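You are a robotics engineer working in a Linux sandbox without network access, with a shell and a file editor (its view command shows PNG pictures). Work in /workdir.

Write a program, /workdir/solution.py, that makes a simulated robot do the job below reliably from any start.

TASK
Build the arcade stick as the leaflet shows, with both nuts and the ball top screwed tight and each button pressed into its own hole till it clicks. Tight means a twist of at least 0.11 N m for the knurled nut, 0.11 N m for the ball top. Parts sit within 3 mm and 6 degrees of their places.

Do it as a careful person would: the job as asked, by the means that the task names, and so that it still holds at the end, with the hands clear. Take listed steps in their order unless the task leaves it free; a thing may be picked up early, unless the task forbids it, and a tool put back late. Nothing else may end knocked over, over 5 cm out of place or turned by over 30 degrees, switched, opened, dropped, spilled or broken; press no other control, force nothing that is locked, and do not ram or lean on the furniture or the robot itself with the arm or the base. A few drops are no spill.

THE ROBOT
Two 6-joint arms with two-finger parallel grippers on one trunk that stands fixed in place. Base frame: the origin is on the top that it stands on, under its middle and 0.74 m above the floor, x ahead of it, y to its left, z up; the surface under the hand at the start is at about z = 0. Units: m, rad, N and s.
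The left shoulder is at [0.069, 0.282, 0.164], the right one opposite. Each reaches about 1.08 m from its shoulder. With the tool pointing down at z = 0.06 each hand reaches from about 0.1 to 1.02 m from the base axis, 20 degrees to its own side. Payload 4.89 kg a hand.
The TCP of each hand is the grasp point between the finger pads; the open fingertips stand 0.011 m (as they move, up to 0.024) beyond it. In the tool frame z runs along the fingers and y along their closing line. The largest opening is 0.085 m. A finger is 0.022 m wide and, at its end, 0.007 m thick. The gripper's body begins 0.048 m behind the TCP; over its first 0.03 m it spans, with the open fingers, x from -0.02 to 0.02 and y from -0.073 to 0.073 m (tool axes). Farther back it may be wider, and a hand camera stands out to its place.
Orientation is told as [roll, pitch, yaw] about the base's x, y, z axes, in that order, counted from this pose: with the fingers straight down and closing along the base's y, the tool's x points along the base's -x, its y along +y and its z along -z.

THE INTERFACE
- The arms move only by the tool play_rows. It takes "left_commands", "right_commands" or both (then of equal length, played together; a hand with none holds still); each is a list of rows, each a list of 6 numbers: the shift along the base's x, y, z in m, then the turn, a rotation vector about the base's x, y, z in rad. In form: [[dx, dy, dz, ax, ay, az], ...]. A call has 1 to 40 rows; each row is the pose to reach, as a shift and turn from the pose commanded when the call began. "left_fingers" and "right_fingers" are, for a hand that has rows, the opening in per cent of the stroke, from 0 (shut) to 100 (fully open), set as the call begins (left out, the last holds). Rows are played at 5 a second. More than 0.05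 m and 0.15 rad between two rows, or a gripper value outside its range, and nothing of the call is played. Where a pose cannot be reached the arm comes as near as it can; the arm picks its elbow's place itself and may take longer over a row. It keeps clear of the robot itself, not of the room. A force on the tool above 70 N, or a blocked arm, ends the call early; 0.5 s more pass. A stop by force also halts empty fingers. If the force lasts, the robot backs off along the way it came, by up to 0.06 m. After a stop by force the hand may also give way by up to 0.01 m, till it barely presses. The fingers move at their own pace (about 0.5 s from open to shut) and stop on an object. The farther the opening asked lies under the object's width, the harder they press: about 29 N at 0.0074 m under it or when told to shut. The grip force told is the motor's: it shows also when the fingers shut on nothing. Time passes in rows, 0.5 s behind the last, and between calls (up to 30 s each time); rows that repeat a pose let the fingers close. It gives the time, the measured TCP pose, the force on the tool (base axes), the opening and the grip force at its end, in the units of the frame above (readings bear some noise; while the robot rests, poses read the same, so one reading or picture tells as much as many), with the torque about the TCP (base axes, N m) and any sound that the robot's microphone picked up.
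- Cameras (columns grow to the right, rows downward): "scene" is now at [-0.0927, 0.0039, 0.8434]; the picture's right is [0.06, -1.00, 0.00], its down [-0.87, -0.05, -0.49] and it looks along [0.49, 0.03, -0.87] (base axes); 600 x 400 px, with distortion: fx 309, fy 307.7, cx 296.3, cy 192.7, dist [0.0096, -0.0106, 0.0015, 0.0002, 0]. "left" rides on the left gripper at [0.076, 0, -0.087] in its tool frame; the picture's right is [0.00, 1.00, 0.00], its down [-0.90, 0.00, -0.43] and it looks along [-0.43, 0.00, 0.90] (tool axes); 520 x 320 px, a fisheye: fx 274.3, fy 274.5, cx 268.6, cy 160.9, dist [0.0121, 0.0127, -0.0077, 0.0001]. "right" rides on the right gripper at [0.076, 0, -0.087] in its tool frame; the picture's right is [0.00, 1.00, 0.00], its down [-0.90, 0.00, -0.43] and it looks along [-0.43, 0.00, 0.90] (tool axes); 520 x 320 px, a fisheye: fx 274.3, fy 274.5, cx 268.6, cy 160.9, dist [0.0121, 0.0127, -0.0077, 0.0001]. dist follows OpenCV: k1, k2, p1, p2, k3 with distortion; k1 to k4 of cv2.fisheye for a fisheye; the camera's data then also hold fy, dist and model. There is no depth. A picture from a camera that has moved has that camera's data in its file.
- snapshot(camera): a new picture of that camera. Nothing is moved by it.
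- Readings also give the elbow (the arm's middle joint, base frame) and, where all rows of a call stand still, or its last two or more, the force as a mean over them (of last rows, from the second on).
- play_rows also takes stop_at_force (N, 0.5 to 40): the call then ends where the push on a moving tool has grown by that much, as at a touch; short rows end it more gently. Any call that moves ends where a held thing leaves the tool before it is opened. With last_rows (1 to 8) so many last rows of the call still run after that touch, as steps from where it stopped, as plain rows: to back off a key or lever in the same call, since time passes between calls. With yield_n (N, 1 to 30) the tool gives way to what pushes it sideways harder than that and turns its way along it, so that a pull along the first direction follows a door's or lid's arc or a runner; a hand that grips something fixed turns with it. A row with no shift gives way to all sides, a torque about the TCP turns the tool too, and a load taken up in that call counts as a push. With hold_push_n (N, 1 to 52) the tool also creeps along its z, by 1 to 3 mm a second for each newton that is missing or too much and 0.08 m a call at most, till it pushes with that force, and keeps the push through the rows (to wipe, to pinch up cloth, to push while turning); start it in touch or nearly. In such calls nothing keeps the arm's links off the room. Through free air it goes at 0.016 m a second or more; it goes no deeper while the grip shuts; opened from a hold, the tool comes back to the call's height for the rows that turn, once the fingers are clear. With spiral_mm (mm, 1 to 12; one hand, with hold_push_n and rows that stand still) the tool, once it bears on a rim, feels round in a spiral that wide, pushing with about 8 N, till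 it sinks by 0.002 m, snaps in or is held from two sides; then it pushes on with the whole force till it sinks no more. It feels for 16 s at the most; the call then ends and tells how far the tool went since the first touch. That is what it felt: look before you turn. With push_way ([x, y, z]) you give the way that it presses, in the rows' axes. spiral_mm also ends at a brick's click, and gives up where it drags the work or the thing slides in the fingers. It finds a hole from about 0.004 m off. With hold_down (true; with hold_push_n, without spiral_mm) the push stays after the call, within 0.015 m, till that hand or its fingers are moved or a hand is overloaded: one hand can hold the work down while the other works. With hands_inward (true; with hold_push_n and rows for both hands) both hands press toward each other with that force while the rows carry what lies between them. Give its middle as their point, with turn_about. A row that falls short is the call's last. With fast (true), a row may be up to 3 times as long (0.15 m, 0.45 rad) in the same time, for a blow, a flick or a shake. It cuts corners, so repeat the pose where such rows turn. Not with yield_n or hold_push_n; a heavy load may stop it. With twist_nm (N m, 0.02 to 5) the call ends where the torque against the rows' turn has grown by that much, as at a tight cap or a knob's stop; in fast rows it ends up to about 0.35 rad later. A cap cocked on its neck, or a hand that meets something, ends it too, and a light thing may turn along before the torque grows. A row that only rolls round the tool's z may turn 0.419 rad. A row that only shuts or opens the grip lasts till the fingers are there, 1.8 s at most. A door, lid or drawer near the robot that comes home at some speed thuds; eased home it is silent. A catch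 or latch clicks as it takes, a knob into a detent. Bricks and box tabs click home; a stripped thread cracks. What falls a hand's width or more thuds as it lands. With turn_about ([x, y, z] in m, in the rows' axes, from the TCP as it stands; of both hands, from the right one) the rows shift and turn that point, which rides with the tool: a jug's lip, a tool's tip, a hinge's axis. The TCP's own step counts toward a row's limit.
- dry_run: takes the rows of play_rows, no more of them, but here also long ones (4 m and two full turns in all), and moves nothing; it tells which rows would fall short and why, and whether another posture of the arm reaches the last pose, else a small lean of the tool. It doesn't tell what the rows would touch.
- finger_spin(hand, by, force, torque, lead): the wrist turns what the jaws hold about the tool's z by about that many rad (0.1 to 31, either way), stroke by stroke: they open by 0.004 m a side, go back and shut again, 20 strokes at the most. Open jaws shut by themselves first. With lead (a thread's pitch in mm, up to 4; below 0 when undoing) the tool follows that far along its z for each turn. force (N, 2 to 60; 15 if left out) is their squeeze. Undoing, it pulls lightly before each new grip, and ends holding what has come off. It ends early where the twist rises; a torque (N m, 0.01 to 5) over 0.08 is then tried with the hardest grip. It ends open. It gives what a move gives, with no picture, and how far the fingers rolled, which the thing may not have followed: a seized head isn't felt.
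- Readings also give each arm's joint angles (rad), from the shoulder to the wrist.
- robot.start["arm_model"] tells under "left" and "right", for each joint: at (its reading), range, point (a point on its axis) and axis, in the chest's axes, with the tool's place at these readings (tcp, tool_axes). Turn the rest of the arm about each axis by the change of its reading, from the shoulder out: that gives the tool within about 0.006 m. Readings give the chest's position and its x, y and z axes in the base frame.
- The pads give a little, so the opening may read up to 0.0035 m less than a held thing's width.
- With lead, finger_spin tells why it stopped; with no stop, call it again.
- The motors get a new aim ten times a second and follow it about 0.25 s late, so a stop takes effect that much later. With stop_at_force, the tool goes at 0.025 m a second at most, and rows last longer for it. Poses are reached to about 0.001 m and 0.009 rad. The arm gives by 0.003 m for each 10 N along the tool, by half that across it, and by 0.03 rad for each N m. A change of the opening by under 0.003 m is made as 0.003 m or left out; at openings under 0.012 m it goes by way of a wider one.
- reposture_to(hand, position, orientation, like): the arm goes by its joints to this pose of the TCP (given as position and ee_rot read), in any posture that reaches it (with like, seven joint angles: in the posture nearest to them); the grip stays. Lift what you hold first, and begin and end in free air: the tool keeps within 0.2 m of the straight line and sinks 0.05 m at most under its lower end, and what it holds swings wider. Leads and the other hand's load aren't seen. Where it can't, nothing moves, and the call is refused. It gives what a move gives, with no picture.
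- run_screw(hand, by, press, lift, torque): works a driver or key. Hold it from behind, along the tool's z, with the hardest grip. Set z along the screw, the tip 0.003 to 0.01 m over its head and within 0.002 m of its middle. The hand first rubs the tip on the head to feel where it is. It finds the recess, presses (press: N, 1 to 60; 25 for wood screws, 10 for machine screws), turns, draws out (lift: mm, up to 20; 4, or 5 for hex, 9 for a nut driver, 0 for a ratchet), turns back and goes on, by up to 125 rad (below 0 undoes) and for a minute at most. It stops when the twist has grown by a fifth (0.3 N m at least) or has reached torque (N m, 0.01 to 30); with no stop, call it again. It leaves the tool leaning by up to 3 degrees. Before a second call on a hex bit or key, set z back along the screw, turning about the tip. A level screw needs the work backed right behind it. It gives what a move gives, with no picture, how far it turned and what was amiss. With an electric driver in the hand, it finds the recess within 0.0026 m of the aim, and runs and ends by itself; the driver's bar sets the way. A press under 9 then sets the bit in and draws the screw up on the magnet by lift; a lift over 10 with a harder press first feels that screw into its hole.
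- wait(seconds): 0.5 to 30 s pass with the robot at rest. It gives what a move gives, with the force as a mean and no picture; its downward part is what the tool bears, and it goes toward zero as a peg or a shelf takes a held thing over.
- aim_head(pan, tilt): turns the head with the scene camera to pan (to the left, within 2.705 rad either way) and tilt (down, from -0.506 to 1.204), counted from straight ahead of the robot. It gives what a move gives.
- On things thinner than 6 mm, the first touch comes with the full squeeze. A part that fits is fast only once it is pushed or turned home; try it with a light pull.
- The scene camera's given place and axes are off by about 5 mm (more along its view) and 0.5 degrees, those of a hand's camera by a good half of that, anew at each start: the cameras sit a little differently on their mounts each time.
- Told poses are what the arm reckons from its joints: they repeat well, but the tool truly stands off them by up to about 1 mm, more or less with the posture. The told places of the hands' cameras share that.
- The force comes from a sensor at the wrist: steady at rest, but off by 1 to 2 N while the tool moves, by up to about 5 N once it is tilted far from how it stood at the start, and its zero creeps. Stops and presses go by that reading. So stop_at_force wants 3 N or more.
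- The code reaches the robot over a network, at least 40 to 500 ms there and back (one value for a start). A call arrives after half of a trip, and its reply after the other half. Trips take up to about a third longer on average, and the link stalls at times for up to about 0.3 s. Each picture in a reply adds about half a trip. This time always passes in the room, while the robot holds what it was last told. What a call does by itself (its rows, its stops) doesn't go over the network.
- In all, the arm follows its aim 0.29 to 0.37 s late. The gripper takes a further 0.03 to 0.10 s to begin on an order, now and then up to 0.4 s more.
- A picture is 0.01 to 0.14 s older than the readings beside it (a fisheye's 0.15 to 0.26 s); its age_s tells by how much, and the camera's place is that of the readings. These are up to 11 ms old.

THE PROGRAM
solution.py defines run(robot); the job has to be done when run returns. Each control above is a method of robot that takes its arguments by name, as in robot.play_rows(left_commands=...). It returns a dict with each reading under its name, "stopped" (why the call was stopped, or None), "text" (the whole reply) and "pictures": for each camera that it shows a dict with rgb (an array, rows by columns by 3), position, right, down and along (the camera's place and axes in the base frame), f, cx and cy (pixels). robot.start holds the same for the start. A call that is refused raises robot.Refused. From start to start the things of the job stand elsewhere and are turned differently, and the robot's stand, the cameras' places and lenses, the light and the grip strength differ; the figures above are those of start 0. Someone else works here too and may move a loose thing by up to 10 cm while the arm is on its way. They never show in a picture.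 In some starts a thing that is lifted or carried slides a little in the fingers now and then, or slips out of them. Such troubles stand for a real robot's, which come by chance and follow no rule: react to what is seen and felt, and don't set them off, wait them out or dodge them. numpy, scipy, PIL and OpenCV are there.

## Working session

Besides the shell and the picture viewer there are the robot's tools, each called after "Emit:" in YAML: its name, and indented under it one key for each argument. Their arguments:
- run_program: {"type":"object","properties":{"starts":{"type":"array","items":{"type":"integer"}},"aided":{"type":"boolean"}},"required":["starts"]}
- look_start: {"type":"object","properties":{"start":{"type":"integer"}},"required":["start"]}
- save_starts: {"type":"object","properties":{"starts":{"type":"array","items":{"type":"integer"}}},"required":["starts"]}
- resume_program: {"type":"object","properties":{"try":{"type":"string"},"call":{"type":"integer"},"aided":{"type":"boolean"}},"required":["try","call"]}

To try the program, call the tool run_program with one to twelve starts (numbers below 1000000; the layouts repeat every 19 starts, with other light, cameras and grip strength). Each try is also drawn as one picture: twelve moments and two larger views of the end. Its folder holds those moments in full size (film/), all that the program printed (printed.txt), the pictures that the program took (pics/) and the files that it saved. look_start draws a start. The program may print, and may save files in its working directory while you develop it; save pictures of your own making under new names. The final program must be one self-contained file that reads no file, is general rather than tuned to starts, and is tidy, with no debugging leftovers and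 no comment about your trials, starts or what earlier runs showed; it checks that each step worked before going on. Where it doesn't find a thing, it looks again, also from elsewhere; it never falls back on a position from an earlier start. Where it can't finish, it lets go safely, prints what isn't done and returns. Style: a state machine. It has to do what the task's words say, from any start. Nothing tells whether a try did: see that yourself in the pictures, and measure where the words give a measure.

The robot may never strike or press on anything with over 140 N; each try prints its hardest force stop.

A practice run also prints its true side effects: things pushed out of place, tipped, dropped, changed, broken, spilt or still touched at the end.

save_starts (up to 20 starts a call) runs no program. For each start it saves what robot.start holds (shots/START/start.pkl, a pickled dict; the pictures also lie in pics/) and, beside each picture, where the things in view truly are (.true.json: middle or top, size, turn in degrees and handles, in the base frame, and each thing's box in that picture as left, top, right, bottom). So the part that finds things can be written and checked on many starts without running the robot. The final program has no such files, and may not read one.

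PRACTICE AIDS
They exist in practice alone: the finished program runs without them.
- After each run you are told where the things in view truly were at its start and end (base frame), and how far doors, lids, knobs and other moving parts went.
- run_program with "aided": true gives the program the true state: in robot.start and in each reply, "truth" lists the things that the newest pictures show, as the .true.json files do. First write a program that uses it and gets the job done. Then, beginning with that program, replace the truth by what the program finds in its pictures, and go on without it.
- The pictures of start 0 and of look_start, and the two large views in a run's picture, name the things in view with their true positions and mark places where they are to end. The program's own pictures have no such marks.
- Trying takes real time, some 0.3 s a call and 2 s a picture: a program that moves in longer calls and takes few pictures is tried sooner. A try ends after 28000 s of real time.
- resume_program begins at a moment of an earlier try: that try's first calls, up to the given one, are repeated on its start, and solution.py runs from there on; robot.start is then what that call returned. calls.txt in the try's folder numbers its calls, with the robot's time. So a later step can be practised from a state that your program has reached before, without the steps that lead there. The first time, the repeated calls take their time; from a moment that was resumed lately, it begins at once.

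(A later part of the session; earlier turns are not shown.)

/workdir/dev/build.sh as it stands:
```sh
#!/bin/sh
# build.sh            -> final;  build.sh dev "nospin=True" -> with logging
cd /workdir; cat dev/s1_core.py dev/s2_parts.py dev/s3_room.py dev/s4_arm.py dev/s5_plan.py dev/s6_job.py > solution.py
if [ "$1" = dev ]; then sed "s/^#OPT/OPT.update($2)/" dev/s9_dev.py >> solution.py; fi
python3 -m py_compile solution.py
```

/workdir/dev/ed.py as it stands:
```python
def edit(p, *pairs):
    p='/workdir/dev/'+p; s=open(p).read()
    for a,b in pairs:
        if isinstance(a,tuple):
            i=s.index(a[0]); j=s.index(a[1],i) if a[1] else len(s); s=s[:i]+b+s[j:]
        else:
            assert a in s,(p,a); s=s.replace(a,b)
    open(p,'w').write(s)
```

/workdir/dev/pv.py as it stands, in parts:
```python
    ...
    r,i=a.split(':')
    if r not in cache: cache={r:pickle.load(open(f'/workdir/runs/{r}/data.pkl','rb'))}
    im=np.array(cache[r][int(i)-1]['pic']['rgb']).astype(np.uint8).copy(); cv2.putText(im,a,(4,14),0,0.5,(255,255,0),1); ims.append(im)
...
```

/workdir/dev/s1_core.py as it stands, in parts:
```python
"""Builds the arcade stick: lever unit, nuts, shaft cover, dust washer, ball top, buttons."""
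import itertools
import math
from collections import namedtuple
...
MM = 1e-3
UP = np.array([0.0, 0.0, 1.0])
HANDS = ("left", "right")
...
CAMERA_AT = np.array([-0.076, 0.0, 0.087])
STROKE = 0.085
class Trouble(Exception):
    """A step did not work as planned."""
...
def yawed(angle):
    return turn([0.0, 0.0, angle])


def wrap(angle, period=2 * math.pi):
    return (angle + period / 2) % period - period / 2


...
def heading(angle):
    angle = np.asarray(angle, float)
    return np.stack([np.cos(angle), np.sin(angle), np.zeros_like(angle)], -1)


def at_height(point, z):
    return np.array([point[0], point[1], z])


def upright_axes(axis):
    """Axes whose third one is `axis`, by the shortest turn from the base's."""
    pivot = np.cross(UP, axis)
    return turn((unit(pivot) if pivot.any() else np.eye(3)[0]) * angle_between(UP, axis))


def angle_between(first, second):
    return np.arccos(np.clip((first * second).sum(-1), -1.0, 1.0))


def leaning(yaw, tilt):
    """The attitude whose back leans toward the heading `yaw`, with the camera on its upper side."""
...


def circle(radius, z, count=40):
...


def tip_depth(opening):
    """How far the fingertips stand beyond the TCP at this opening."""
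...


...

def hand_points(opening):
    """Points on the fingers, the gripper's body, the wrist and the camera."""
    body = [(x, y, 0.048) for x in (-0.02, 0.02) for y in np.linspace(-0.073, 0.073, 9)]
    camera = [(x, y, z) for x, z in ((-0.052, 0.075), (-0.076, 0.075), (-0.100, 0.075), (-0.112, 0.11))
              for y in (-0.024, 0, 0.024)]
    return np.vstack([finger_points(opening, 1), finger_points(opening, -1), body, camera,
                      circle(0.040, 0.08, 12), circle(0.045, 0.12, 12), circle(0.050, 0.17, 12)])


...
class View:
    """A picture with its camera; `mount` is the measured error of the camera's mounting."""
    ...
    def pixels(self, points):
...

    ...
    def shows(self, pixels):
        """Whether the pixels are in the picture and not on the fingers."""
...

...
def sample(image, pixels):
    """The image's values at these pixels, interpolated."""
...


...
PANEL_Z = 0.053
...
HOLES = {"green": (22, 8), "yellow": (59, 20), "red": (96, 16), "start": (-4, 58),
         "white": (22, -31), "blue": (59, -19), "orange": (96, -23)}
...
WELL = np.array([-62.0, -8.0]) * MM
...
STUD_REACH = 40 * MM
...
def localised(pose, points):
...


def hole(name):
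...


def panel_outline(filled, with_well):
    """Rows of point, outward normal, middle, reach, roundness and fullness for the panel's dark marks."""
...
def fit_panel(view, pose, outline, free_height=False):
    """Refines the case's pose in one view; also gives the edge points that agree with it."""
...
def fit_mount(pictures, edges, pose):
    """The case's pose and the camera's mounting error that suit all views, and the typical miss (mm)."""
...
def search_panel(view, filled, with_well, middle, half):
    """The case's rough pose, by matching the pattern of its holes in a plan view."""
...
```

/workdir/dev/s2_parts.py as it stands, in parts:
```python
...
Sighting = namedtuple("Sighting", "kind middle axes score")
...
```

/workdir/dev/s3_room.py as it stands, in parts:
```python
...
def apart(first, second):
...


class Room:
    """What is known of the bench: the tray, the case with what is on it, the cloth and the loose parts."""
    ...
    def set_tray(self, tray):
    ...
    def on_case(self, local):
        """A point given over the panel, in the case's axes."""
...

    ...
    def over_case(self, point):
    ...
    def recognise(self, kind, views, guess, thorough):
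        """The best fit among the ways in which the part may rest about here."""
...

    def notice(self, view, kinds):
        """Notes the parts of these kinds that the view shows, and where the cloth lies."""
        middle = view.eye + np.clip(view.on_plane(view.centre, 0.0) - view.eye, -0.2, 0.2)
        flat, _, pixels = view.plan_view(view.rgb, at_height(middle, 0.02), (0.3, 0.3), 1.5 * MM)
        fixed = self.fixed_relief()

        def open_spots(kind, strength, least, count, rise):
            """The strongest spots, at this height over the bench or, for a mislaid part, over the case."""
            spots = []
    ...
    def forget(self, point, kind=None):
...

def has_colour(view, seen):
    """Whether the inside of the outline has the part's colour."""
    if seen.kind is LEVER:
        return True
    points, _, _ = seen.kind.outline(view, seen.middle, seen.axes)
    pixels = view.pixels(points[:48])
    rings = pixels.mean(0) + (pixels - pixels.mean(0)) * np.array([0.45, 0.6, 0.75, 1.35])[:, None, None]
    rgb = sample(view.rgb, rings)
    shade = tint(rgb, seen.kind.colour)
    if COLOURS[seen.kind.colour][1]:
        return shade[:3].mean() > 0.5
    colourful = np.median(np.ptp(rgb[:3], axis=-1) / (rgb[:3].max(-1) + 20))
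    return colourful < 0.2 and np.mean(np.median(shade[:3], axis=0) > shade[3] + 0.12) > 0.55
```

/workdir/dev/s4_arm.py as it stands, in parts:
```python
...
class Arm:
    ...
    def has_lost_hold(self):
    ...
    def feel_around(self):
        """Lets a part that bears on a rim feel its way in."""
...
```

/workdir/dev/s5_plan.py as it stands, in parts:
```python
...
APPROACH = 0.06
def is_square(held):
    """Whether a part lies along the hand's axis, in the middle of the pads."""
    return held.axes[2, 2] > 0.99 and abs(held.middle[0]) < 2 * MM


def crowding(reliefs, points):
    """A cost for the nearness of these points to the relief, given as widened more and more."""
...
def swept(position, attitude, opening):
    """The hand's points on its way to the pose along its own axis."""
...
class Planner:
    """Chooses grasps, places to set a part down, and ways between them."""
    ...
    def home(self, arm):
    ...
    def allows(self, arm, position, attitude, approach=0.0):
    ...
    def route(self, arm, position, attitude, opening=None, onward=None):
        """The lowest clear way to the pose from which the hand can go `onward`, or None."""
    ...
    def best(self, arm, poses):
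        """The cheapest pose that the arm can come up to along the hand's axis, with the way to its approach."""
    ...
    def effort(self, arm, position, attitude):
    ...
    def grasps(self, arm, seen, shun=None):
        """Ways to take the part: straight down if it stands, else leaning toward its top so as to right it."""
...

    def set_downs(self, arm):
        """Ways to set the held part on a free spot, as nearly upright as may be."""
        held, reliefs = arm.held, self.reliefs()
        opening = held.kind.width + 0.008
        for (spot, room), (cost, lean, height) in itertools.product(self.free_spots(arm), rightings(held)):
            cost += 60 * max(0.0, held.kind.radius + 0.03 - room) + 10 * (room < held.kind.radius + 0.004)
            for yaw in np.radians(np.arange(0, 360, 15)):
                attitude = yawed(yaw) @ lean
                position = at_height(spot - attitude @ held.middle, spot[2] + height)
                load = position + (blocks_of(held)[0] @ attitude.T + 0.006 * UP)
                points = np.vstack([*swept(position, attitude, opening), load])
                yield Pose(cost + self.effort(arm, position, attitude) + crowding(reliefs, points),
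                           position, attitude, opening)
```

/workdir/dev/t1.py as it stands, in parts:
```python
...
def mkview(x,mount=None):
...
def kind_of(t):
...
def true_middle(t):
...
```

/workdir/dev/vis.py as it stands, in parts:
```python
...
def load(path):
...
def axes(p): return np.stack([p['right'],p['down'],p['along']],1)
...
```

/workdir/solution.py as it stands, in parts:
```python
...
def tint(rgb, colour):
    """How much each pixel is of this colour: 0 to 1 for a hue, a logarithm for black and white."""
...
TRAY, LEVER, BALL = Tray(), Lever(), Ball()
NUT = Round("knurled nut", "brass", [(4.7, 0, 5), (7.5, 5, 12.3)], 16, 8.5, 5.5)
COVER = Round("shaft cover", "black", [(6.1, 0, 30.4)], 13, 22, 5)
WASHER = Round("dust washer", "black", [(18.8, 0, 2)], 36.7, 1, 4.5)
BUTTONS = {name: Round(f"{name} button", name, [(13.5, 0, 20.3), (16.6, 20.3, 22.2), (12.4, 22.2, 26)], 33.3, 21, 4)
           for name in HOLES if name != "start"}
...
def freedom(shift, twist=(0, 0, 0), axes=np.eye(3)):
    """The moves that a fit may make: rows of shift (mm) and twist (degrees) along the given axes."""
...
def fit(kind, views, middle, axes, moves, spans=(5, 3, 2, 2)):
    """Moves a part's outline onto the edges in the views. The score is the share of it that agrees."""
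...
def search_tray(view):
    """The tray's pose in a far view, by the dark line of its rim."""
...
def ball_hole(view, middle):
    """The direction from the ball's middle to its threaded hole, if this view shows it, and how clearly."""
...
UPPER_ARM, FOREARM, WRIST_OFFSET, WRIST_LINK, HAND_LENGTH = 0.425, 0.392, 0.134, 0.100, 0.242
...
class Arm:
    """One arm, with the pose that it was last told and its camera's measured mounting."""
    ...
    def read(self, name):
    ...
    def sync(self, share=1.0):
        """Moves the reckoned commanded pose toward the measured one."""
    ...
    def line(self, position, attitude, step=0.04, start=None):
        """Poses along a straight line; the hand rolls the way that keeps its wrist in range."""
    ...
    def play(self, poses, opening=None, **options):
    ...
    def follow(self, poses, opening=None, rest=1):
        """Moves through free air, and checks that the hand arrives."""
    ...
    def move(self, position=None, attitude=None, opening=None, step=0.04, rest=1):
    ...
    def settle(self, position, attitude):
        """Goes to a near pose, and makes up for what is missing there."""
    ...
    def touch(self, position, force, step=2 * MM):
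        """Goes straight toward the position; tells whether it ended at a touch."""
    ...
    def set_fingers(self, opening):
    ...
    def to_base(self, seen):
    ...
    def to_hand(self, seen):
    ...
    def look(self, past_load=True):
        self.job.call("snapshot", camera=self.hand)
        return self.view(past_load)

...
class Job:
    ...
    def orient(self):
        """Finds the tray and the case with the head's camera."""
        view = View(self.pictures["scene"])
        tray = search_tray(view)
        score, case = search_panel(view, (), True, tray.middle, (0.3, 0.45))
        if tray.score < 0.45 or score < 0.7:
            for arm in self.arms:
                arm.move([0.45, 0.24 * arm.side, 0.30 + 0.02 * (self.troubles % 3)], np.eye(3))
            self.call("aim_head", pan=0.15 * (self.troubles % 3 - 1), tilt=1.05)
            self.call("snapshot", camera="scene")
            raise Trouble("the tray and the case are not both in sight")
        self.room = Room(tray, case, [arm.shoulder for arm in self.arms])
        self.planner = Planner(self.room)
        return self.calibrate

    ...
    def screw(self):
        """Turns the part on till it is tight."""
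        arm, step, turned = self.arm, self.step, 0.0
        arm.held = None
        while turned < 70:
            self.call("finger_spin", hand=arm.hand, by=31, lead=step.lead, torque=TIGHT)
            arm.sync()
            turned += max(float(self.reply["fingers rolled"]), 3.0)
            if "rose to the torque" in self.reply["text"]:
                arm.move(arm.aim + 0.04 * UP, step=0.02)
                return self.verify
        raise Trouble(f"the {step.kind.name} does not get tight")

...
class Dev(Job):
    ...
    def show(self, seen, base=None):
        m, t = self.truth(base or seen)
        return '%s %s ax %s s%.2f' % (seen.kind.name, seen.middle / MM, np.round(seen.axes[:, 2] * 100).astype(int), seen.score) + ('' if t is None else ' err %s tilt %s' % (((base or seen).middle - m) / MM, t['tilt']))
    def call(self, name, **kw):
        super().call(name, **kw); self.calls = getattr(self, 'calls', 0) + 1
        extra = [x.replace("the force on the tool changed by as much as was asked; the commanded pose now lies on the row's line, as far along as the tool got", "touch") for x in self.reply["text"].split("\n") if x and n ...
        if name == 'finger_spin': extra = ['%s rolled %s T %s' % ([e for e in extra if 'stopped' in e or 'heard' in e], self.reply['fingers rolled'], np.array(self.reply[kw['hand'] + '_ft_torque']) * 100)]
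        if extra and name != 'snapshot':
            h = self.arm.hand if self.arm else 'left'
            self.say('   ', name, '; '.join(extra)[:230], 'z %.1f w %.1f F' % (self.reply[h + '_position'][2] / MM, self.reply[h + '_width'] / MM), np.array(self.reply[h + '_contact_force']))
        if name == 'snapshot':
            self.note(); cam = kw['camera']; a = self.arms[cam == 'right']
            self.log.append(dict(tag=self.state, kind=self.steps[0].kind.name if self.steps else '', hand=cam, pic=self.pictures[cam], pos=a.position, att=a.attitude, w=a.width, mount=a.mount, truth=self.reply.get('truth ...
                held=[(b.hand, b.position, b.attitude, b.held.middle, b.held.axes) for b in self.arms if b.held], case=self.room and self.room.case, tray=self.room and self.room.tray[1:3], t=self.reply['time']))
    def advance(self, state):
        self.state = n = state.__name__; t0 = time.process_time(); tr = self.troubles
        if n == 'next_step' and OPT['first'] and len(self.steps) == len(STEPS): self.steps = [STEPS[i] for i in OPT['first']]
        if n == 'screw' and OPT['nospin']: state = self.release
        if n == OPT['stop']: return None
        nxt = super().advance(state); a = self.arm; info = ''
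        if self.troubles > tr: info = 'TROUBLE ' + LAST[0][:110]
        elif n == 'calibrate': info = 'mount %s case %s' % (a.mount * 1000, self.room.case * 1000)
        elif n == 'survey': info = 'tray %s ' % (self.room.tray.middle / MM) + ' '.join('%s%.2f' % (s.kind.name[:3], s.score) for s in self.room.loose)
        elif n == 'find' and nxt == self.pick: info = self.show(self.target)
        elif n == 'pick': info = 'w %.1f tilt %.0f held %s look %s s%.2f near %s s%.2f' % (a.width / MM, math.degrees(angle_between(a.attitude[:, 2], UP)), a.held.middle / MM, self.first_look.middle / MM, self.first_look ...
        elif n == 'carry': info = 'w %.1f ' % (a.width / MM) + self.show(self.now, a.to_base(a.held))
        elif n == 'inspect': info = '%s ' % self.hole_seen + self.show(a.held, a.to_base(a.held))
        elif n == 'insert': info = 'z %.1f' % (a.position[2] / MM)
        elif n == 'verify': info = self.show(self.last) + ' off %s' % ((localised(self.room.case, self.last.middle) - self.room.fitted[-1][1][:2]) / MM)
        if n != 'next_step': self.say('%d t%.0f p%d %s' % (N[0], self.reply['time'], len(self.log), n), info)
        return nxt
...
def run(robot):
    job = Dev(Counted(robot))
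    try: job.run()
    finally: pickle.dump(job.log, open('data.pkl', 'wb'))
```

```bash
cd /workdir; python3 - <<'E'
import sys; sys.path.insert(0,'dev')
from ed import edit
edit('s1_core.py',("import itertools\n","import functools\nimport itertools\n"),("def hand_points(opening):","@functools.lru_cache(maxsize=32)\ndef hand_points(opening):"))
edit('s5_plan.py',("> 0.99 and abs","> 0.997 and abs"))
E
cat > dev/s6_job.py <<'E'


# ---------------------------------------------------------------- the job

# Heights are those of the part's foot over the panel, in mm: where it meets the top of what it goes on or
# in, how low it must get in the fingers and how low it may, and where it ends. `push` is the force (N) at
# which lowering ends, `lead` the pitch (mm) of its thread. A step without a spot goes on the lever's shaft.
Step = namedtuple("Step", "kind hole spot entry inside lowest seat push lead")
STEPS = ([Step(LEVER, None, WELL, 0, -27.5, -33, -29.5, 4, 0)]
         + [Step(NUT, None, WELL + [0, reach], 9, 8.3, 5, 2.5, 4, 0.7) for reach in (-STUD_REACH, STUD_REACH)]
         + [Step(COVER, None, None, 44, 27, 0, 2.5, 7, 0), Step(WASHER, None, None, 44, 27, 3, 2.5, 5, 0),
            Step(BALL, None, None, 44, 42.6, 38, 35, 4, 1.0)]
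         + [Step(BUTTONS[name], name, hole(name), 0, -3, -6.5, -20, 8, 0)
            for name in ("red", "yellow", "green", "start", "orange", "blue", "white")])
TIGHT, THREAD_TURN = 0.16, (31.0, 46.0)
BUTTON_TOP, MOST_PUSH = 0.008, 55.0
MOST_TROUBLES, MOST_REGRIPS, MOST_TIME = 12, 7, 9000.0

# Views of the case (yaw, height, tilt), and of the bench from the tray's middle (x, y to the side, yaw, tilt).
CASE_VIEWS = ((0.0, 0.14, 0.4), (1.0, 0.13, 0.0), (-0.6, 0.11, 0.0), (-2.2, 0.13, 0.0),
              (0.4, 0.17, 0.25), (-1.4, 0.16, 0.0), (2.0, 0.16, 0.0), (0.0, 0.16, 0.0))
BENCH_VIEWS = ((0.12, 0.14, 0, 0.2), (0.12, 0.34, 0, 0.1), (-0.02, 0.36, 0, 0.35), (-0.06, 0.33, 0, 0.8),
               (-0.06, 0.14, 0, 0.35))
OTHER_VIEWS = ((-0.05, 0.0, 0, 0.6), (0.12, 0.0, 0, 0.2), (0.20, 0.33, 0, -0.2), (0.12, 0.36, -1.57, 0.5),
               (-0.05, 0.36, -1.2, 0.6), (-0.13, 0.20, -0.9, 0.8), (0.0, 0.22, -1.57, 0.3), (-0.10, 0.42, -0.5, 0.9),
               (0.08, 0.08, 2.4, 0.0), (0.02, 0.15, 1.57, 0.3))
# Where one hand shows the ball to the other, from the tray's middle.
MEETING = np.array([0.02, 0.0, 0.26])


class Progress:
    """What has been tried and reached in the present step."""

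    def __init__(self):
        self.troubles = self.regrips = 0
        self.target = self.last_place = self.lookouts = self.shun = None
        self.refuted, self.ball_axis = [], UP
        self.plumb = self.hole_seen = self.placed = self.fast = False
        self.turned = 0.0


class Job:
    """The state machine. Each state does one thing, checks it, and returns the next state."""

    def __init__(self, robot):
        self.robot, self.reply, self.pictures = robot, dict(robot.start), dict(robot.start["pictures"])
        self.arms = [Arm(self, hand) for hand in HANDS]
        self.arm, self.room, self.planner = self.arms[0], None, None
        self.steps, self.shaft, self.progress = list(STEPS), WELL, Progress()

    def call(self, name, **arguments):
        try:
            reply = getattr(self.robot, name)(**arguments)
        except self.robot.Refused as refusal:
            raise Trouble(f"{name} was refused: {refusal}") from None
        self.reply = {**self.reply, "stopped": None, **reply}
        self.pictures.update(reply.get("pictures") or {})

    def run(self):
        state = self.orient
        while state:
            state = self.advance(state)

    def advance(self, state):
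        try:
            return state()
        except (Trouble, ValueError) as trouble:
            print(f"{state.__name__}: {trouble}")
            self.progress.troubles += 1
            return self.recover if self.progress.troubles < MOST_TROUBLES and self.reply["time"] < MOST_TIME else self.finish

    # -- helpers

    @property
    def step(self):
        return self.steps[0]

    @property
    def wanted(self):
        return [step.kind for step in self.steps]

    @property
    def spot(self):
        return self.shaft if self.step.spot is None else self.step.spot

    def over_spot(self, height):
        """The middle of the step's part when its foot is this many mm over the panel."""
        return self.room.on_case([*self.spot, height * MM + self.step.kind.foot])

    def other(self, arm):
        return self.arms[arm is self.arms[0]]

    def nearer(self, point):
        return self.arms[bool(point[1] < self.room.tray.middle[1])]

    def try_go(self, arm, position, attitude, opening=None):
        way = self.planner.allows(arm, position, attitude) and self.planner.route(arm, position, attitude, opening)
        if way:
            arm.follow(way, opening)
        return bool(way)

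    def go(self, arm, position, attitude, opening=None, rises=1):
        """Goes to the pose or, with `rises`, to the first clear one of so many over it."""
        if not any(self.try_go(arm, position + 0.015 * rise * UP, attitude, opening) for rise in range(rises)):
            raise Trouble(f"no way for the {arm.hand} arm")

    def park(self, arm):
        if arm.miss((self.planner.home(arm), np.eye(3))) > 10:
            self.go(arm, self.planner.home(arm), np.eye(3))

    def use(self, arm):
        self.park(self.other(arm))
        self.arm = arm

    def scan(self):
        view = self.arm.look()
        self.room.notice(view, self.wanted)
        return view

    def scan_from(self, x, y, yaw, tilt):
        arm = self.arm
        position = at_height(self.room.tray.middle + [x, y * arm.side, 0.0], 0.2)
        return self.scan() if self.try_go(arm, position, leaning(yaw * arm.side, tilt), STROKE) else None

    def locate_case(self, view):
        """Measures the case anew, for it slides when worked on; tells whether the view shows enough of it."""
        room = self.room
        outline = panel_outline(room.filled, not room.fitted)
        pose, edges = fit_panel(view, room.case, outline)
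        if len(edges[0]) < 45:
            score, pose = search_panel(view, room.filled, not room.fitted, room.case, (0.26, 0.26))
            pose, edges = fit_panel(view, pose, outline)
            if score < 0.6 or len(edges[0]) < 60:
                return False
        room.case = pose
        return True

    def view_case(self):
        """A view of the whole panel, with the case measured in it."""
        arm = self.arm
        for height in (0.15, 0.19):
            for attitude in self.attitudes_across():
                position = at_height(self.room.case, height) + 0.03 * attitude[:, 0]
                if self.try_go(arm, position, attitude, None if arm.held else STROKE):
                    view = arm.look()
                    if self.locate_case(view):
                        return view
        raise Trouble("the case is not in sight")

    def attitudes_across(self):
        """The hand's two attitudes in which the fingers close along the case's length, the easier one first."""
        position = at_height(self.room.case, 0.1)
        return sorted((yawed(self.room.case[3] + side * math.pi / 2) for side in (1, -1)),
                      key=lambda attitude: self.planner.effort(self.arm, position, attitude))

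    def working_attitude(self):
        """The hand's attitude over the step's place; for a button, one that clears what is on the case."""
        arm, step, position = self.arm, self.step, at_height(self.over_spot(0), 0.088)
        reliefs = self.planner.reliefs()

        def cost(attitude):
            near = crowding(reliefs, swept(position, attitude, step.kind.width + 0.01)) if step.hole else 0.0
            return near + self.planner.effort(arm, position, attitude) + 20 * (not self.planner.allows(arm, position, attitude))

        return min([yawed(k * math.pi / 12) for k in range(24)] if step.hole else self.attitudes_across(), key=cost)

    def let_go(self, opening):
        self.arm.held = None
        self.arm.set_fingers(opening)

    # -- states: getting to know the bench

    def orient(self):
        """Finds the tray and the case with the head's camera."""
        view = View(self.pictures["scene"])
        tray = search_tray(view)
        score, case = search_panel(view, (), True, tray.middle, (0.3, 0.45))
        if tray.score < 0.45 or score < 0.7:
            turn_aside = self.progress.troubles % 3 - 1
            for arm in self.arms:
                arm.move([0.48, (0.28 + 0.03 * turn_aside) * arm.side, 0.34], np.eye(3))
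            self.call("aim_head", pan=0.15 * turn_aside, tilt=1.05)
            self.call("snapshot", camera="scene")
            raise Trouble("the tray and the case are not both in sight")
        self.room = Room(tray, case, [arm.shoulder for arm in self.arms])
        self.planner = Planner(self.room, self.arms)
        return self.calibrate

    def calibrate(self):
        """Measures how a hand's camera is mounted, on the case's holes."""
        arm = next(arm for arm in self.arms[::-1] if arm.mount is None)
        self.use(arm)
        pictures, edges, pose = [], [], self.room.case
        for yaw, height, tilt in CASE_VIEWS:
            position = at_height(pose, height) + (0.01 + 0.05 * tilt) * heading(yaw * arm.side)
            if len(pictures) < 4 and self.try_go(arm, position, leaning(yaw * arm.side, tilt), STROKE):
                view = arm.look()
                rough = search_panel(view, (), True, pose, (0.17, 0.17) if pictures else (0.26, 0.26))[1]
                rough, seen = fit_panel(view, rough, panel_outline((), True), free_height=True)
                if len(seen[0]) > 60:
                    pose, pictures, edges = rough, pictures + [view.picture], edges + [seen]
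        if len(pictures) < 3:
            raise Trouble("the case is not in sight")
        pose, mount, miss = fit_mount(pictures, edges, pose)
        if miss > 0.4:
            raise Trouble(f"the {arm.hand} camera's views of the case disagree")
        tray = self.room.tray
        self.room.set_tray(tray._replace(middle=tray.middle + at_height(pose - self.room.case, 0.0).clip(-0.015, 0.015)))
        self.room.case, arm.mount = pose, mount
        return self.survey

    def survey(self):
        """Looks over the arm's half of the bench."""
        views = [view for view in (self.scan_from(*place) for place in BENCH_VIEWS) if view]
        tray = self.room.tray
        if views:
            self.room.set_tray(fit(TRAY, views, tray.middle, tray.axes, freedom((8, 8, 0), (0, 0, 1)), (9, 6, 4, 2)))
        return self.calibrate if self.other(self.arm).mount is None else self.find

    # -- states: getting a part in hand

    def find(self):
        """Follows the best lead to the step's part, and measures the part from near by."""
        kind, progress = self.step.kind, self.progress
        leads = [lead for lead in self.room.leads(kind) if all(apart(lead.middle, old) > 0.01 for old in progress.refuted)]
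        if not leads or leads[0].score < (0.35 if progress.lookouts == [] else 0.45):
            return self.search
        lead = leads[0]
        progress.refuted.append(lead.middle)
        if progress.last_place is None:
            progress.last_place = lead.middle
        seen = self.examine(lead)
        self.room.forget(lead.middle, kind)
        if seen is None:
            return self.find
        self.room.forget(seen.middle)
        self.room.loose.append(seen)
        progress.target, progress.last_place, progress.lookouts, progress.refuted = seen, seen.middle, None, []
        return self.pick

    def examine(self, lead):
        """The part as three near views show it, or None if the lead was false."""
        kind, views = lead.kind, []
        standing = lead if kind is LEVER else lead._replace(axes=np.eye(3))
        for arm in (self.nearer(lead.middle), self.other(self.nearer(lead.middle))):
            self.use(arm)
            try:
                grasp, way = self.planner.best(arm, self.planner.grasps(arm, standing, self.progress.shun))
                break
            except Trouble:
                continue
        else:
            return None
        for offset in ((0.025, 0.05, 0.01), (0.025, -0.05, 0.01), (0.05, 0, 0.02), (0, 0, 0.05)):
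            if len(views) < 2 and self.try_go(arm, way[-1][0] + grasp.attitude @ offset, grasp.attitude, grasp.opening):
                views.append(self.scan())
        self.go(arm, way[-1][0], grasp.attitude, grasp.opening, rises=3)
        views.append(self.scan())
        near = [seen for seen in self.room.leads(kind) if apart(seen.middle, lead.middle) < 0.025]
        seen = self.room.identify(near[0] if near else lead, views, self.wanted)
        if seen and kind is BALL:
            way_in, clear = max((ball_hole(view, seen.middle) for view in views), key=lambda found: found[1])
            seen = seen._replace(axes=upright_axes(-way_in if clear > 0.3 else self.progress.ball_axis))
        return seen

    def search(self):
        """Looks from one more place: first about where the part was last, then all over the bench."""
        progress = self.progress
        if progress.lookouts is None:
            last = self.room.tray.middle if progress.last_place is None else progress.last_place
            arm, (x, y, _) = self.nearer(last), last - self.room.tray.middle
            progress.lookouts = [(arm, x + ahead, abs(y) + aside, 0.0, tilt) for ahead, aside, tilt in
                                 ((0.04, 0, 0.1), (-0.03, 0.06, 0.35), (0.10, -0.06, 0.0))]
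            progress.lookouts += [(each, *place) for each in (arm, self.other(arm)) for place in BENCH_VIEWS + OTHER_VIEWS]
        if not progress.lookouts:
            progress.lookouts, progress.refuted, self.room.mislaid = None, [], self.step.kind
            progress.troubles += 3
            raise Trouble(f"the {self.step.kind.name} is nowhere to be seen")
        arm, *place = progress.lookouts.pop(0)
        self.use(arm)
        self.scan_from(*place)
        return self.find

    def pick(self):
        """Takes the part, and checks that it is between the pads and comes up freely."""
        arm, progress, seen = self.arm, self.progress, self.progress.target
        grasp, way = self.planner.best(arm, self.planner.grasps(arm, seen, progress.shun))
        arm.follow(way, grasp.opening)
        if arm.touch(grasp.position, 8, 4 * MM):
            arm.bumps.append(grasp.position + HAND_LENGTH * grasp.attitude[:, 2])
            raise Trouble(f"something is in the way to the {seen.kind.name}")
        arm.set_fingers(0.0)
        if abs(arm.width - seen.kind.width) > 2.2 * MM and (seen.axes[2, 2] > 0.9 or arm.width < 0.6 * seen.kind.width):
            raise Trouble(f"the fingers closed to {arm.width / MM:.1f} mm on the {seen.kind.name}")
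        held = arm.to_hand(seen)
        arm.held = held._replace(middle=held.middle * [1, 0, 1])
        progress.plumb = grasp.attitude[2, 2] > 0.999 and abs(arm.width - seen.kind.width) < 2.2 * MM
        self.room.forget(seen.middle)
        if arm.touch(arm.aim + 0.008 * UP, 9, 4 * MM):
            self.let_go(grasp.opening)
            progress.refuted.append(seen.middle)
            raise Trouble(f"what was taken for the {seen.kind.name} is stuck")
        arm.move(arm.aim + 0.042 * UP, step=0.02)
        return self.inspect if seen.kind is BALL else self.carry if progress.plumb and is_square(arm.held) else self.set_down

    def inspect(self):
        """Shows the ball's underside to the other hand's camera, to see where its hole is."""
        arm, viewer, progress = self.arm, self.other(self.arm), self.progress
        side, meeting, found = arm.side * math.pi / 2, self.room.tray.middle + MEETING, []
        for attitude in (leaning(side, 1.1), leaning(-side, -0.35)):
            self.go(arm, meeting - attitude @ arm.held.middle, attitude)
            if not found:
                facing = leaning(side, -1.0)
                self.go(viewer, meeting + [0, -0.19 * arm.side, 0.01] - facing @ CAMERA_AT, facing, STROKE)
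            for view in (viewer.look(), arm.look(past_load=False)):
                ball = fit(BALL, [view], arm.to_base(arm.held).middle, np.eye(3), freedom((4, 4, 4)), (12, 7, 4, 2, 2))
                way_in, clear = ball_hole(view, ball.middle)
                found.append((clear * (ball.score > 0.35), len(found), -way_in @ arm.attitude))
            if max(found)[0] > 0.3:
                break
        viewer.move(viewer.aim + [0, -0.06 * arm.side, 0.03])
        self.park(viewer)
        clear, _, axis = max(found)
        progress.hole_seen = clear > 0.3
        arm.held = arm.held._replace(axes=upright_axes(axis if progress.hole_seen else UP))
        return self.carry if progress.hole_seen and progress.plumb and is_square(arm.held) else self.set_down

    def set_down(self):
        """Stands the part on a free spot, to take it again squarely."""
        arm, progress, kind = self.arm, self.progress, self.arm.held.kind
        for _ in range(3):
            pose, way = self.planner.best(arm, self.planner.set_downs(arm))
            arm.follow(way)
            points = swept(pose.position, pose.attitude, pose.opening)
            expected = crowding(self.planner.reliefs(), points)
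            self.scan()
            if crowding(self.planner.reliefs(), points) < expected + 4:
                break
        arm.move(pose.position + 0.02 * pose.attitude[:, 2], step=0.02)
        arm.touch(pose.position, 3)
        left = arm.to_base(arm.held)
        self.let_go(pose.opening)
        arm.move(pose.position + APPROACH * pose.attitude[:, 2], step=0.02)
        if kind is BALL:
            progress.ball_axis = left.axes[:, 2] if left.axes[2, 2] < 0.9 else UP
            progress.shun = None if progress.hole_seen else pose.attitude[:, 1]
        self.room.loose.append(left._replace(score=0.9))
        progress.last_place, progress.regrips = left.middle, progress.regrips + 1
        if progress.regrips > MOST_REGRIPS:
            raise Trouble(f"the {kind.name} will not stand")
        return self.find

    # -- states: putting it in its place

    def carry(self):
        """Brings the part over its place; measures that place, and whether the part has slid in the fingers."""
        arm, step, before = self.arm, self.step, self.over_spot(0)
        attitude = self.working_attitude()
        position = self.over_spot(step.entry + 20) - attitude @ arm.held.middle
        self.go(arm, position + attitude[:, 0] * (0.03 if step.hole else 0.0), attitude, rises=7)
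        if not self.locate_case(arm.look()):
            self.view_case()
            self.go(arm, position, attitude, rises=7)
            arm.look()
        if apart(before, self.over_spot(0)) > 5 * MM:
            return self.carry
        held = arm.to_base(arm.held)
        seen = self.now = arm.to_hand(fit(step.kind, [arm.view(past_load=False)], held.middle, held.axes,
                               freedom((5, 0, 0), axes=arm.attitude), (14, 8, 4, 2, 2)))
        if seen.score > 0.35 and apart(seen.middle, arm.held.middle) > 2.5 * MM:
            print(f"carry: the {step.kind.name} has slid in the fingers")
            return self.set_down
        return self.insert

    def insert(self):
        """Lowers the part onto or into its place, and checks by the depth that it went in."""
        arm, step, held = self.arm, self.step, self.arm.held
        attitude = arm.aim_attitude
        if step.kind is LEVER:
            attitude = yawed(wrap(self.room.case[3] - math.atan2(*(attitude @ held.axes)[1::-1, 0]), math.pi)) @ attitude
        level = self.over_spot(0) - attitude @ held.middle
        lowest, inside = level[2] + step.lowest * MM, level[2] + step.inside * MM
        arm.move(at_height(level, arm.aim[2]), attitude, rest=0)
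        arm.settle(level + (step.entry + 8) * MM * UP, attitude)
        self.progress.placed, self.progress.fast, self.progress.turned = True, False, 0.0
        touched = arm.touch(at_height(level, lowest), step.push)
        if inside < arm.position[2] < level[2] + max(step.entry + 3, 12) * MM:
            arm.feel_around()
            inside += MM
            if not step.lead and lowest + 3 * MM < arm.position[2] < inside:
                arm.touch(at_height(arm.aim, lowest), step.push)
        height = arm.position[2]
        if height > inside or apart(arm.position, level) > 2.8 * MM or not step.hole and (not touched or height < lowest):
            arm.move(at_height(arm.aim, level[2] + (step.entry + 20) * MM), step=0.01)
            raise Trouble(f"the {step.kind.name} stopped at {(height - level[2]) / MM:.1f} mm")
        return self.screw if step.lead else self.release

    def screw(self):
        """Turns the part on till it is tight."""
        arm, step, progress = self.arm, self.step, self.progress
        arm.held = None
        for _ in range(5):
            self.call("finger_spin", hand=arm.hand, by=31, lead=step.lead, torque=TIGHT)
            arm.sync()
            progress.turned += float(self.reply["fingers rolled"])
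            progress.fast = "rose to the torque" in self.reply["text"]
            if progress.fast:
                arm.move(arm.aim + 0.04 * UP, step=0.02)
                return self.verify
            if "nothing" in self.reply["text"] or arm.position[2] < PANEL_Z + 0.003 + tip_depth(step.kind.width):
                break
        raise Trouble(f"the {step.kind.name} does not get tight")

    def release(self):
        arm = self.arm
        self.let_go(self.step.kind.width + 0.008)
        arm.move(arm.aim + (0.015 if self.step.hole else 0.05) * UP, step=0.02)
        return self.press if self.step.hole else self.verify

    def press(self):
        """Presses the button with the shut fingertips, harder and harder, till it clicks."""
        arm, name = self.arm, self.step.kind.name
        top = self.room.on_case([*self.spot, BUTTON_TOP + tip_depth(0.0)])
        arm.move(opening=0.0, rest=3)
        arm.settle(top + 0.012 * UP, arm.aim_attitude)
        free = arm.read("contact_force")
        if not arm.touch(top - 0.003 * UP, 3) or arm.position[2] > top[2] + 0.005:
            self.progress.placed = False
            self.room.mislaid = self.step.kind
            raise Trouble(f"the {name} is not in its hole")
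        while True:
            clicked = "snap" in self.reply["text"] or "click" in self.reply["text"]
            push = arm.read("contact_force") - free
            if clicked or push[2] > MOST_PUSH or self.reply["stopped"] and push[2] > 30 or arm.aim[2] < top[2] - 0.03:
                break
            arm.play([(arm.aim + at_height(push * 0.1 * MM, -2.5 * MM), arm.aim_attitude)])
        proud = arm.position[2] - top[2]
        arm.follow(arm.line(at_height(arm.aim, top[2] + 0.03), arm.aim_attitude, 0.01))
        self.progress.fast = abs(proud) < 2 * MM and (clicked or push[2] > MOST_PUSH and proud < 0.8 * MM)
        if not self.progress.fast:
            raise Trouble(f"the {name} did not click home ({proud / MM:.1f} mm proud)")
        return self.verify

    def verify(self):
        """Looks whether the part sits in its place, and decides what is still to be done to it."""
        step, kind, progress = self.step, self.step.kind, self.progress
        view = self.view_case()
        seat = self.over_spot(step.seat)
        if step.hole:
            if kind.colour != "black" and not shows_colour(view, kind.colour, self.over_spot(-6)):
                return self.missing
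            return self.next_step if progress.fast else self.reach_button
        seen = progress.target = self.room.on_spot(view, kind, seat, (step.entry - step.seat) * MM)
        if seen is None:
            return self.missing
        down = seen.middle[2] < seat[2] + 2.5 * MM
        if not step.lead:
            return self.next_step if down else self.pick
        if progress.fast and (down or THREAD_TURN[0] < progress.turned < THREAD_TURN[1]):
            return self.next_step
        return self.regrip

    def next_step(self):
        """Books the step as done."""
        step, room = self.step, self.room
        if step.kind is LEVER:
            self.shaft = localised(room.case, self.progress.target.middle)
        room.fitted.append((step.kind, np.array([*self.spot, step.seat * MM + step.kind.foot])))
        room.filled |= {step.hole} - {None}
        room.loose = [seen for seen in room.loose if not room.over_case(seen.middle)]
        room.mislaid, self.progress = None, Progress()
        self.steps.pop(0)
        return self.find if self.steps else self.finish

    # -- states: trouble and the end

    def missing(self):
        """Turns to looking for a part that is not in its place, on the case too."""
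        self.progress.placed = self.progress.fast = False
        self.progress.last_place, self.room.mislaid = self.over_spot(0), self.step.kind
        raise Trouble(f"the {self.step.kind.name} is not in its place")

    def reach_button(self):
        """Comes over a button that lies loose in its hole."""
        self.go(self.arm, self.room.on_case([*self.spot, 0.055]), self.working_attitude(), 0.0, rises=5)
        return self.press

    def regrip(self):
        """Comes down around a threaded part that is on but not home; one that jammed is undone first."""
        arm, step, kind, progress = self.arm, self.step, self.step.kind, self.progress
        position = at_height(self.over_spot(0), progress.target.middle[2] + kind.level - kind.reach + tip_depth(kind.width))
        self.go(arm, position + 0.04 * UP, self.working_attitude(), kind.width + 0.012, rises=4)
        if arm.touch(position, 6, 4 * MM):
            raise Trouble(f"something is in the way to the {kind.name}")
        if not progress.fast:
            return self.screw
        self.call("finger_spin", hand=arm.hand, by=-min(31.0, progress.turned + 2 * math.pi), lead=-step.lead, force=30)
        progress.fast, progress.turned = False, 0.0
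        raise Trouble(f"the {kind.name} had jammed on its thread")

    def recover(self):
        """Gets the hand clear, and takes the work up again where that makes sense."""
        if self.room is None:
            return self.orient
        arm, progress = self.arm, self.progress
        for each in self.arms:
            each.sync()
        if arm.has_lost_hold():
            progress.last_place, progress.lookouts, self.room.mislaid = arm.position, None, arm.held.kind
            progress.placed, arm.held = apart(arm.position, self.over_spot(0)) < 0.04, None
        if not arm.held and arm.read("grip_force") > 5 and arm.width > 2 * MM:
            arm.set_fingers(arm.width + 0.008)
        if arm.aim[2] < 0.13:
            arm.touch(arm.aim + 0.04 * arm.aim_attitude[:, 2], 12, 5 * MM)
        if any(each.mount is None for each in self.arms):
            return self.calibrate
        if arm.held:
            progress.placed = False
            self.park(self.other(arm))
            return self.set_down
        return self.verify if progress.placed else self.find

    def finish(self):
        """Puts down what is still held, takes the hands clear, and says what is left to do."""
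        for action in [self.recover, self.set_down] * bool(self.arm.held) + [
                functools.partial(self.park, arm) for arm in (self.arm, self.other(self.arm)) if self.room]:
            try:
                if action != self.set_down or self.arm.held:
                    action()
            except Trouble as trouble:
                print(f"finish: {trouble}")
        print("Not done: " + ", ".join(kind.name for kind in self.wanted) if self.steps else "The arcade stick is built.")


def run(robot):
    Job(robot).run()
E
python3 - <<'E'
import sys; sys.path.insert(0,'/workdir/dev')
from ed import edit
edit('s3_room.py',("    def notice(self",'''    def identify(self, lead, views, kinds):
        """The part as near views show it, or None if they show nothing or another of these kinds."""
        guess = self.recognise(lead.kind, views[-1:], lead, False)
        rivals = [self.recognise(kind, views, start, True) for kind in set(kinds) if kind.colour == lead.kind.colour
                  for start in (lead, guess)]
        seen = max(rivals, key=lambda seen: seen.score)
        if seen.score < 0.55 and lead.kind is self.mislaid and lead.kind.tilts is not ():
            for yaw, tilt in itertools.product(np.radians(np.arange(0, 360, 45)), np.radians([30, 65, 115, 150])):
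                propped = fit(lead.kind, views, seen.middle, leaning(yaw, tilt), freedom((5, 5, 5), (15, 15, 15)), (7, 4, 3, 2, 2))
                rivals.append(propped._replace(score=propped.score - 0.1))
            seen = max(rivals, key=lambda seen: seen.score)
        return seen if seen.kind is lead.kind and seen.score > 0.38 and any(has_colour(view, seen) for view in views) else None

    def on_spot(self, view, kind, seat, most):
        """The part if the view shows it at its seat or up to `most` over it, else None."""
        moves = freedom((1, 1, 0), (0, 0, 1)) if kind is LEVER else freedom((0.4, 0.4, 3))
        fits = [fit(kind, [view], seat + rise * UP, yawed(self.case[3]), moves, (4, 3, 2))
                for rise in np.arange(0, most + MM, 3.2 * MM)]
        fits = [seen for seen in fits if apart(seen.middle, seat) < 2 * MM and seen.middle[2] > seat[2] - 3 * MM
                and seen.score > 0.45 and has_colour(view, seen)]
        return max(fits, key=lambda seen: seen.score - 3 * (seen.middle[2] - seat[2]), default=None)

    def notice(self'''),
("lead.kind.tilts is not ()","len(lead.kind.tilts)"),
("def has_colour(",'''def shows_colour(view, colour, point):
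    """Whether a button of this colour fills the hole under the point."""
    rgb = sample(view.rgb, view.pixels(point + circle(0.007, 0.0)))
    if colour == "white":
        return bool(np.median(rgb.min(1)) > 0.4 * np.percentile(view.rgb.min(2), 85))
    return bool(tint(rgb[None], colour).mean() > 0.5)


def has_colour('''))
E
cat > dev/s9_dev.py <<'E'


# ---- dev logging
import pickle, time, traceback
np.set_printoptions(precision=1, suppress=True, linewidth=200)
OPT = dict(nospin=False, stop=None, first=0, drop={})
#OPT
LAST = ['']
_print = print
def print(*a, **k):
    if 'file' in k: return _print(*a, **k)
    LAST[0] = ' '.join(map(str, a)); LAST.append(1)
    if len(LAST) < 7 or not ':' in LAST[0] or LAST[0].startswith('Not'): _print(LAST[0][:90])
class Dev(Job):
    def __init__(self, robot):
        self.log, self.state, self.dropped = [], '', set()
        self.out = open('log.txt', 'w')
        super().__init__(robot)
    def say(self, *a): print(*a, file=self.out, flush=True)
    def truth(self, seen):
        T = [t for t in self.reply.get('truth') or [] if seen.kind.name.split()[0] in t['name'].split() and ('button' in t['name']) == ('button' in seen.kind.name)]
        if not T: return None, None
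        t = min(T, key=lambda t: np.linalg.norm(seen.middle - t['centre']))
        return np.array(t['centre']) - UP * (0.0043 if seen.kind is LEVER else 0.0012 if seen.kind is BALL and t['tilt'] < 10 else 0.001 if 'button' in t['name'] else 0), t
    def show(self, seen, base=None):
        m, t = self.truth(base or seen)
        return '%s %s ax %s s%.2f' % (seen.kind.name, seen.middle / MM, np.round(seen.axes[:, 2] * 100).astype(int), seen.score) + ('' if t is None else ' err %s tilt %s' % (((base or seen).middle - m) / MM, t['tilt']))
    def call(self, name, **kw):
        super().call(name, **kw)
        extra = [x for x in self.reply['text'].split('\n') if x and not x.startswith(('left', 'right', 'chest', 'head', 'time', 'stops so', 'truth'))]
        if name == 'finger_spin': extra = ['%s rolled %s' % ([e[:60] for e in extra if 'stopped' in e or 'heard' in e], self.reply['fingers rolled'])]
        text = '; '.join(extra)
        for a, b in (("the force on the tool changed by as much as was asked; the commanded pose now lies on the row's line, as far along as the tool got", "touch"), ('; the commanded pose is now the measured one', ''), ('stopped in ', ''), (' tool went since the first touch', ''), ('it sank and bears again, or is held from two sides', 'sank/held')): text = text.replace(a, b)
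        if extra and name != 'snapshot':
            h = self.arm.hand
            self.say('   ', text[:200], 'z %.1f w %.1f F' % (self.reply[h + '_position'][2] / MM, self.reply[h + '_width'] / MM), np.array(self.reply[h + '_contact_force']))
        if name == 'snapshot' and kw['camera'] != 'scene':
            cam = kw['camera']; a = self.arms[cam == 'right']
            self.log.append(dict(tag=self.state, kind=self.steps[0].kind.name if self.steps else '', hand=cam, pic=self.pictures[cam], pos=a.position, att=a.attitude, w=a.width, mount=a.mount, truth=self.reply.get('truth'), left=len(self.steps),
                held=[(b.hand, b.position, b.attitude, b.held.middle, b.held.axes) for b in self.arms if b.held], case=self.room and self.room.case, tray=self.room and self.room.tray[1:3], t=self.reply['time']))
    def examine(self, lead):
        seen = super().examine(lead)
        if seen is None: self.say('%d p%d refuted' % (N[0], len(self.log)), self.show(lead))
        return seen
    def advance(self, state):
        self.state = n = state.__name__; pr = self.progress; tr = pr.troubles; t0 = time.process_time()
        if n == 'find' and OPT['first'] and len(self.steps) == len(STEPS): self.steps = [STEPS[i] for i in OPT['first']]
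        if n == 'screw' and OPT['nospin']:
            pr.fast, pr.turned, state = True, 37, self.release
        if n == OPT['stop']: return None
        key = (n, STEPS.index(self.step) if False else [i for i, s in enumerate(STEPS) if s is self.step][0]) if self.steps else None
        if key in OPT['drop'] and key not in self.dropped:
            self.dropped.add(key); a = self.arm; off = OPT['drop'][key]
            def drop():
                if off is not None: self.go(a, a.aim + np.array(off) * MM, a.aim_attitude, rises=5)
                held = a.held; a.set_fingers(held.kind.width + 0.006); a.move(a.aim + 0.03 * UP); a.set_fingers(0.0); raise Trouble('TEST DROP at %s' % (a.position / MM))
            state = drop
        nxt = super().advance(state); a = self.arm; info = ''
        try:
            if pr.troubles > tr: info = 'TROUBLE ' + LAST[0].split(':', 1)[-1][:110]
            elif n == 'calibrate': info = 'mount %s case %s' % (a.mount * 1000, self.room.case * 1000)
            elif n == 'survey': info = 'tray %s ' % (self.room.tray.middle / MM) + ' '.join('%s%.2f' % (s.kind.name[:3], s.score) for s in self.room.loose)
            elif n == 'find' and nxt == self.pick: info = self.show(pr.target)
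            elif n == 'pick': info = 'w %.1f tilt %.0f held %s' % (a.width / MM, math.degrees(angle_between(a.attitude[:, 2], UP)), a.held.middle / MM)
            elif n == 'carry': info = 'w %.1f dx %.1f ' % (a.width / MM, (self.now.middle - a.held.middle)[0] / MM) + self.show(self.now, a.to_base(a.held)) + ' SLID' * (nxt == self.set_down)
            elif n == 'inspect': info = '%s ' % pr.hole_seen + self.show(a.held, a.to_base(a.held))
            elif n == 'insert': info = 'z %.1f' % (a.position[2] / MM)
            elif n == 'set_down': info = 'at %s tilt %.0f' % (pr.last_place / MM, math.degrees(angle_between(a.attitude[:, 2], UP)))
            elif n == 'verify': info = nxt.__name__ + ('' if self.step.hole or not pr.target else ' ' + self.show(pr.target) + ' off %s turned %.0f' % ((pr.target.middle - self.over_spot(self.step.seat)) / MM, pr.turned))
        except Exception: info = traceback.format_exc()[-200:]
        if info or n in ('press', 'finish'): self.say('%d t%.0f p%d c%.0f %s' % (N[0], self.reply['time'], len(self.log), time.process_time() - t0, n), info)
        return nxt
N = [0]
class Counted:
    def __init__(self, robot): self._r = robot
    def __getattr__(self, k):
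        v = getattr(self._r, k)
        if k in ('start', 'Refused'): return v
        def f(**kw):
            N[0] += 1; return v(**kw)
        return f
def run(robot):
    job = Dev(Counted(robot))
    try: job.run()
    finally: pickle.dump(job.log, open('data.pkl', 'wb'))
E
cat > dev/lg.sh <<'E'
#!/bin/sh
cut -c1-${4:-190} /workdir/runs/$1/log.txt | sed -n "${2:-1},${3:-999}p"
E
dev/build.sh dev ""; python3 -m pyflakes solution.py 2>/dev/null | head
```

```text
(no output)
```

```bash
cd /workdir; cat > dev/t2.py <<'E'
import sys,pickle,time,glob; sys.path.insert(0,'/workdir/dev')
exec(''.join(open(f'/workdir/dev/{n}.py').read() for n in ('s1_core','s2_parts','s3_room','s4_arm','s5_plan','s6_job')))
from vis import mont
np.set_printoptions(precision=1, suppress=True, linewidth=200)
exec(open('/workdir/dev/t1.py').read().split("from vis import mont")[1])
KINDS={k.name:k for k in [LEVER,NUT,COVER,WASHER,BALL,*BUTTONS.values()]}
BASES=[np.array([0.06,0.42,0.164]),np.array([0.06,-0.42,0.164])]
def room_of(x):
    return Room(Sighting(TRAY,*x['tray'],1.0),x['case'],BASES)
def V(x):
    v=mkview(x,x['mount'])
    return v
def truths(x,kind): return [t for t in x['truth'] or [] if kind_of(t) is kind and ('button' in t['name'])==('button' in kind.name)]
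E
cat > /tmp/t.py <<'E'
exec(open('/workdir/dev/t2.py').read())
import collections
res=collections.defaultdict(list)
for r in sorted(glob.glob('runs/01[12]_start*')):
    d=pickle.load(open(r+'/data.pkl','rb'))
    for i,x in enumerate(d):
        if x['tag']=='verify':
            room=room_of(x); v=V(x); k=KINDS[x['kind']]
            for kind,st in ((LEVER,STEPS[0]),(NUT,STEPS[1]),(NUT,STEPS[2]),(COVER,STEPS[3]),(WASHER,STEPS[4]),(BALL,STEPS[5])):
                order=[LEVER,NUT,COVER,WASHER,BALL]
                if k not in order or not 0<=order.index(kind)-order.index(k)<=1: continue
                seat=room.on_case([*(WELL if st.spot is None else st.spot),st.seat*MM+kind.foot])
                if not v.shows(v.pixels(seat)): continue
                T=[t for t in truths(x,kind) if apart(np.array(t['centre']),seat)<0.005]
                s=room.on_spot(v,kind,seat,(st.entry-st.seat)*MM)
                res[kind.name,bool(T)].append('-' if s is None else '%.2f/%.1f'%(s.score,(s.middle[2]-(true_middle(T[0])[2] if T else seat[2]))/MM))
            if 'button' in k.name:
                for n in HOLES:
                    p=room.on_case([*hole(n),0.007])
                    if n!='start' and v.shows(v.pixels(p+circle(0.015,0))).all():
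                        T=[t for t in truths(x,BUTTONS[n]) if apart(np.array(t['centre']),p)<0.005]
                        res['colour',bool(T),shows_colour(v,n,p)].append('')
for k,v in res.items(): print(k,len(v),' '.join(v))
E
python3 /tmp/t.py
```

```text
('lever unit', True) 10 0.64/1.0 0.67/1.0 0.57/1.0 0.69/1.0 0.72/1.0 0.75/1.0 0.69/1.0 0.69/1.0 0.79/1.0 0.76/1.0
('knurled nut', False) 29 - - - - - - - - - - - - - - - - - - - - - - - - - - - - -
('knurled nut', True) 18 0.66/-0.0 0.79/-0.2 0.77/-1.9 0.74/-1.2 0.76/-0.2 0.80/-0.5 0.68/-1.0 0.74/-2.1 0.79/-3.1 - 0.83/-2.1 0.67/-0.6 0.75/-1.8 0.87/0.3 0.74/-0.8 0.76/-1.3 0.77/-1.4 0.82/-1.3
('shaft cover', False) 17 - - - - - - - - - - - - - - - - -
('shaft cover', True) 7 0.88/1.8 0.96/1.8 0.78/2.6 0.92/2.3 0.81/2.6 0.88/3.0 0.76/2.7
('dust washer', False) 7 - - - - - - -
('dust washer', True) 7 0.97/-0.3 0.87/-0.5 0.95/-0.3 0.94/-0.6 0.94/0.0 0.95/-0.4 0.94/0.8
('ball top', False) 7 - - - - - - -
('ball top', True) 6 0.88/0.7 0.86/0.5 0.82/1.0 0.48/-0.7 0.86/0.7 0.88/0.9
('colour', False, False) 76                                                                            
('colour', True, True) 73                                                                         
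```

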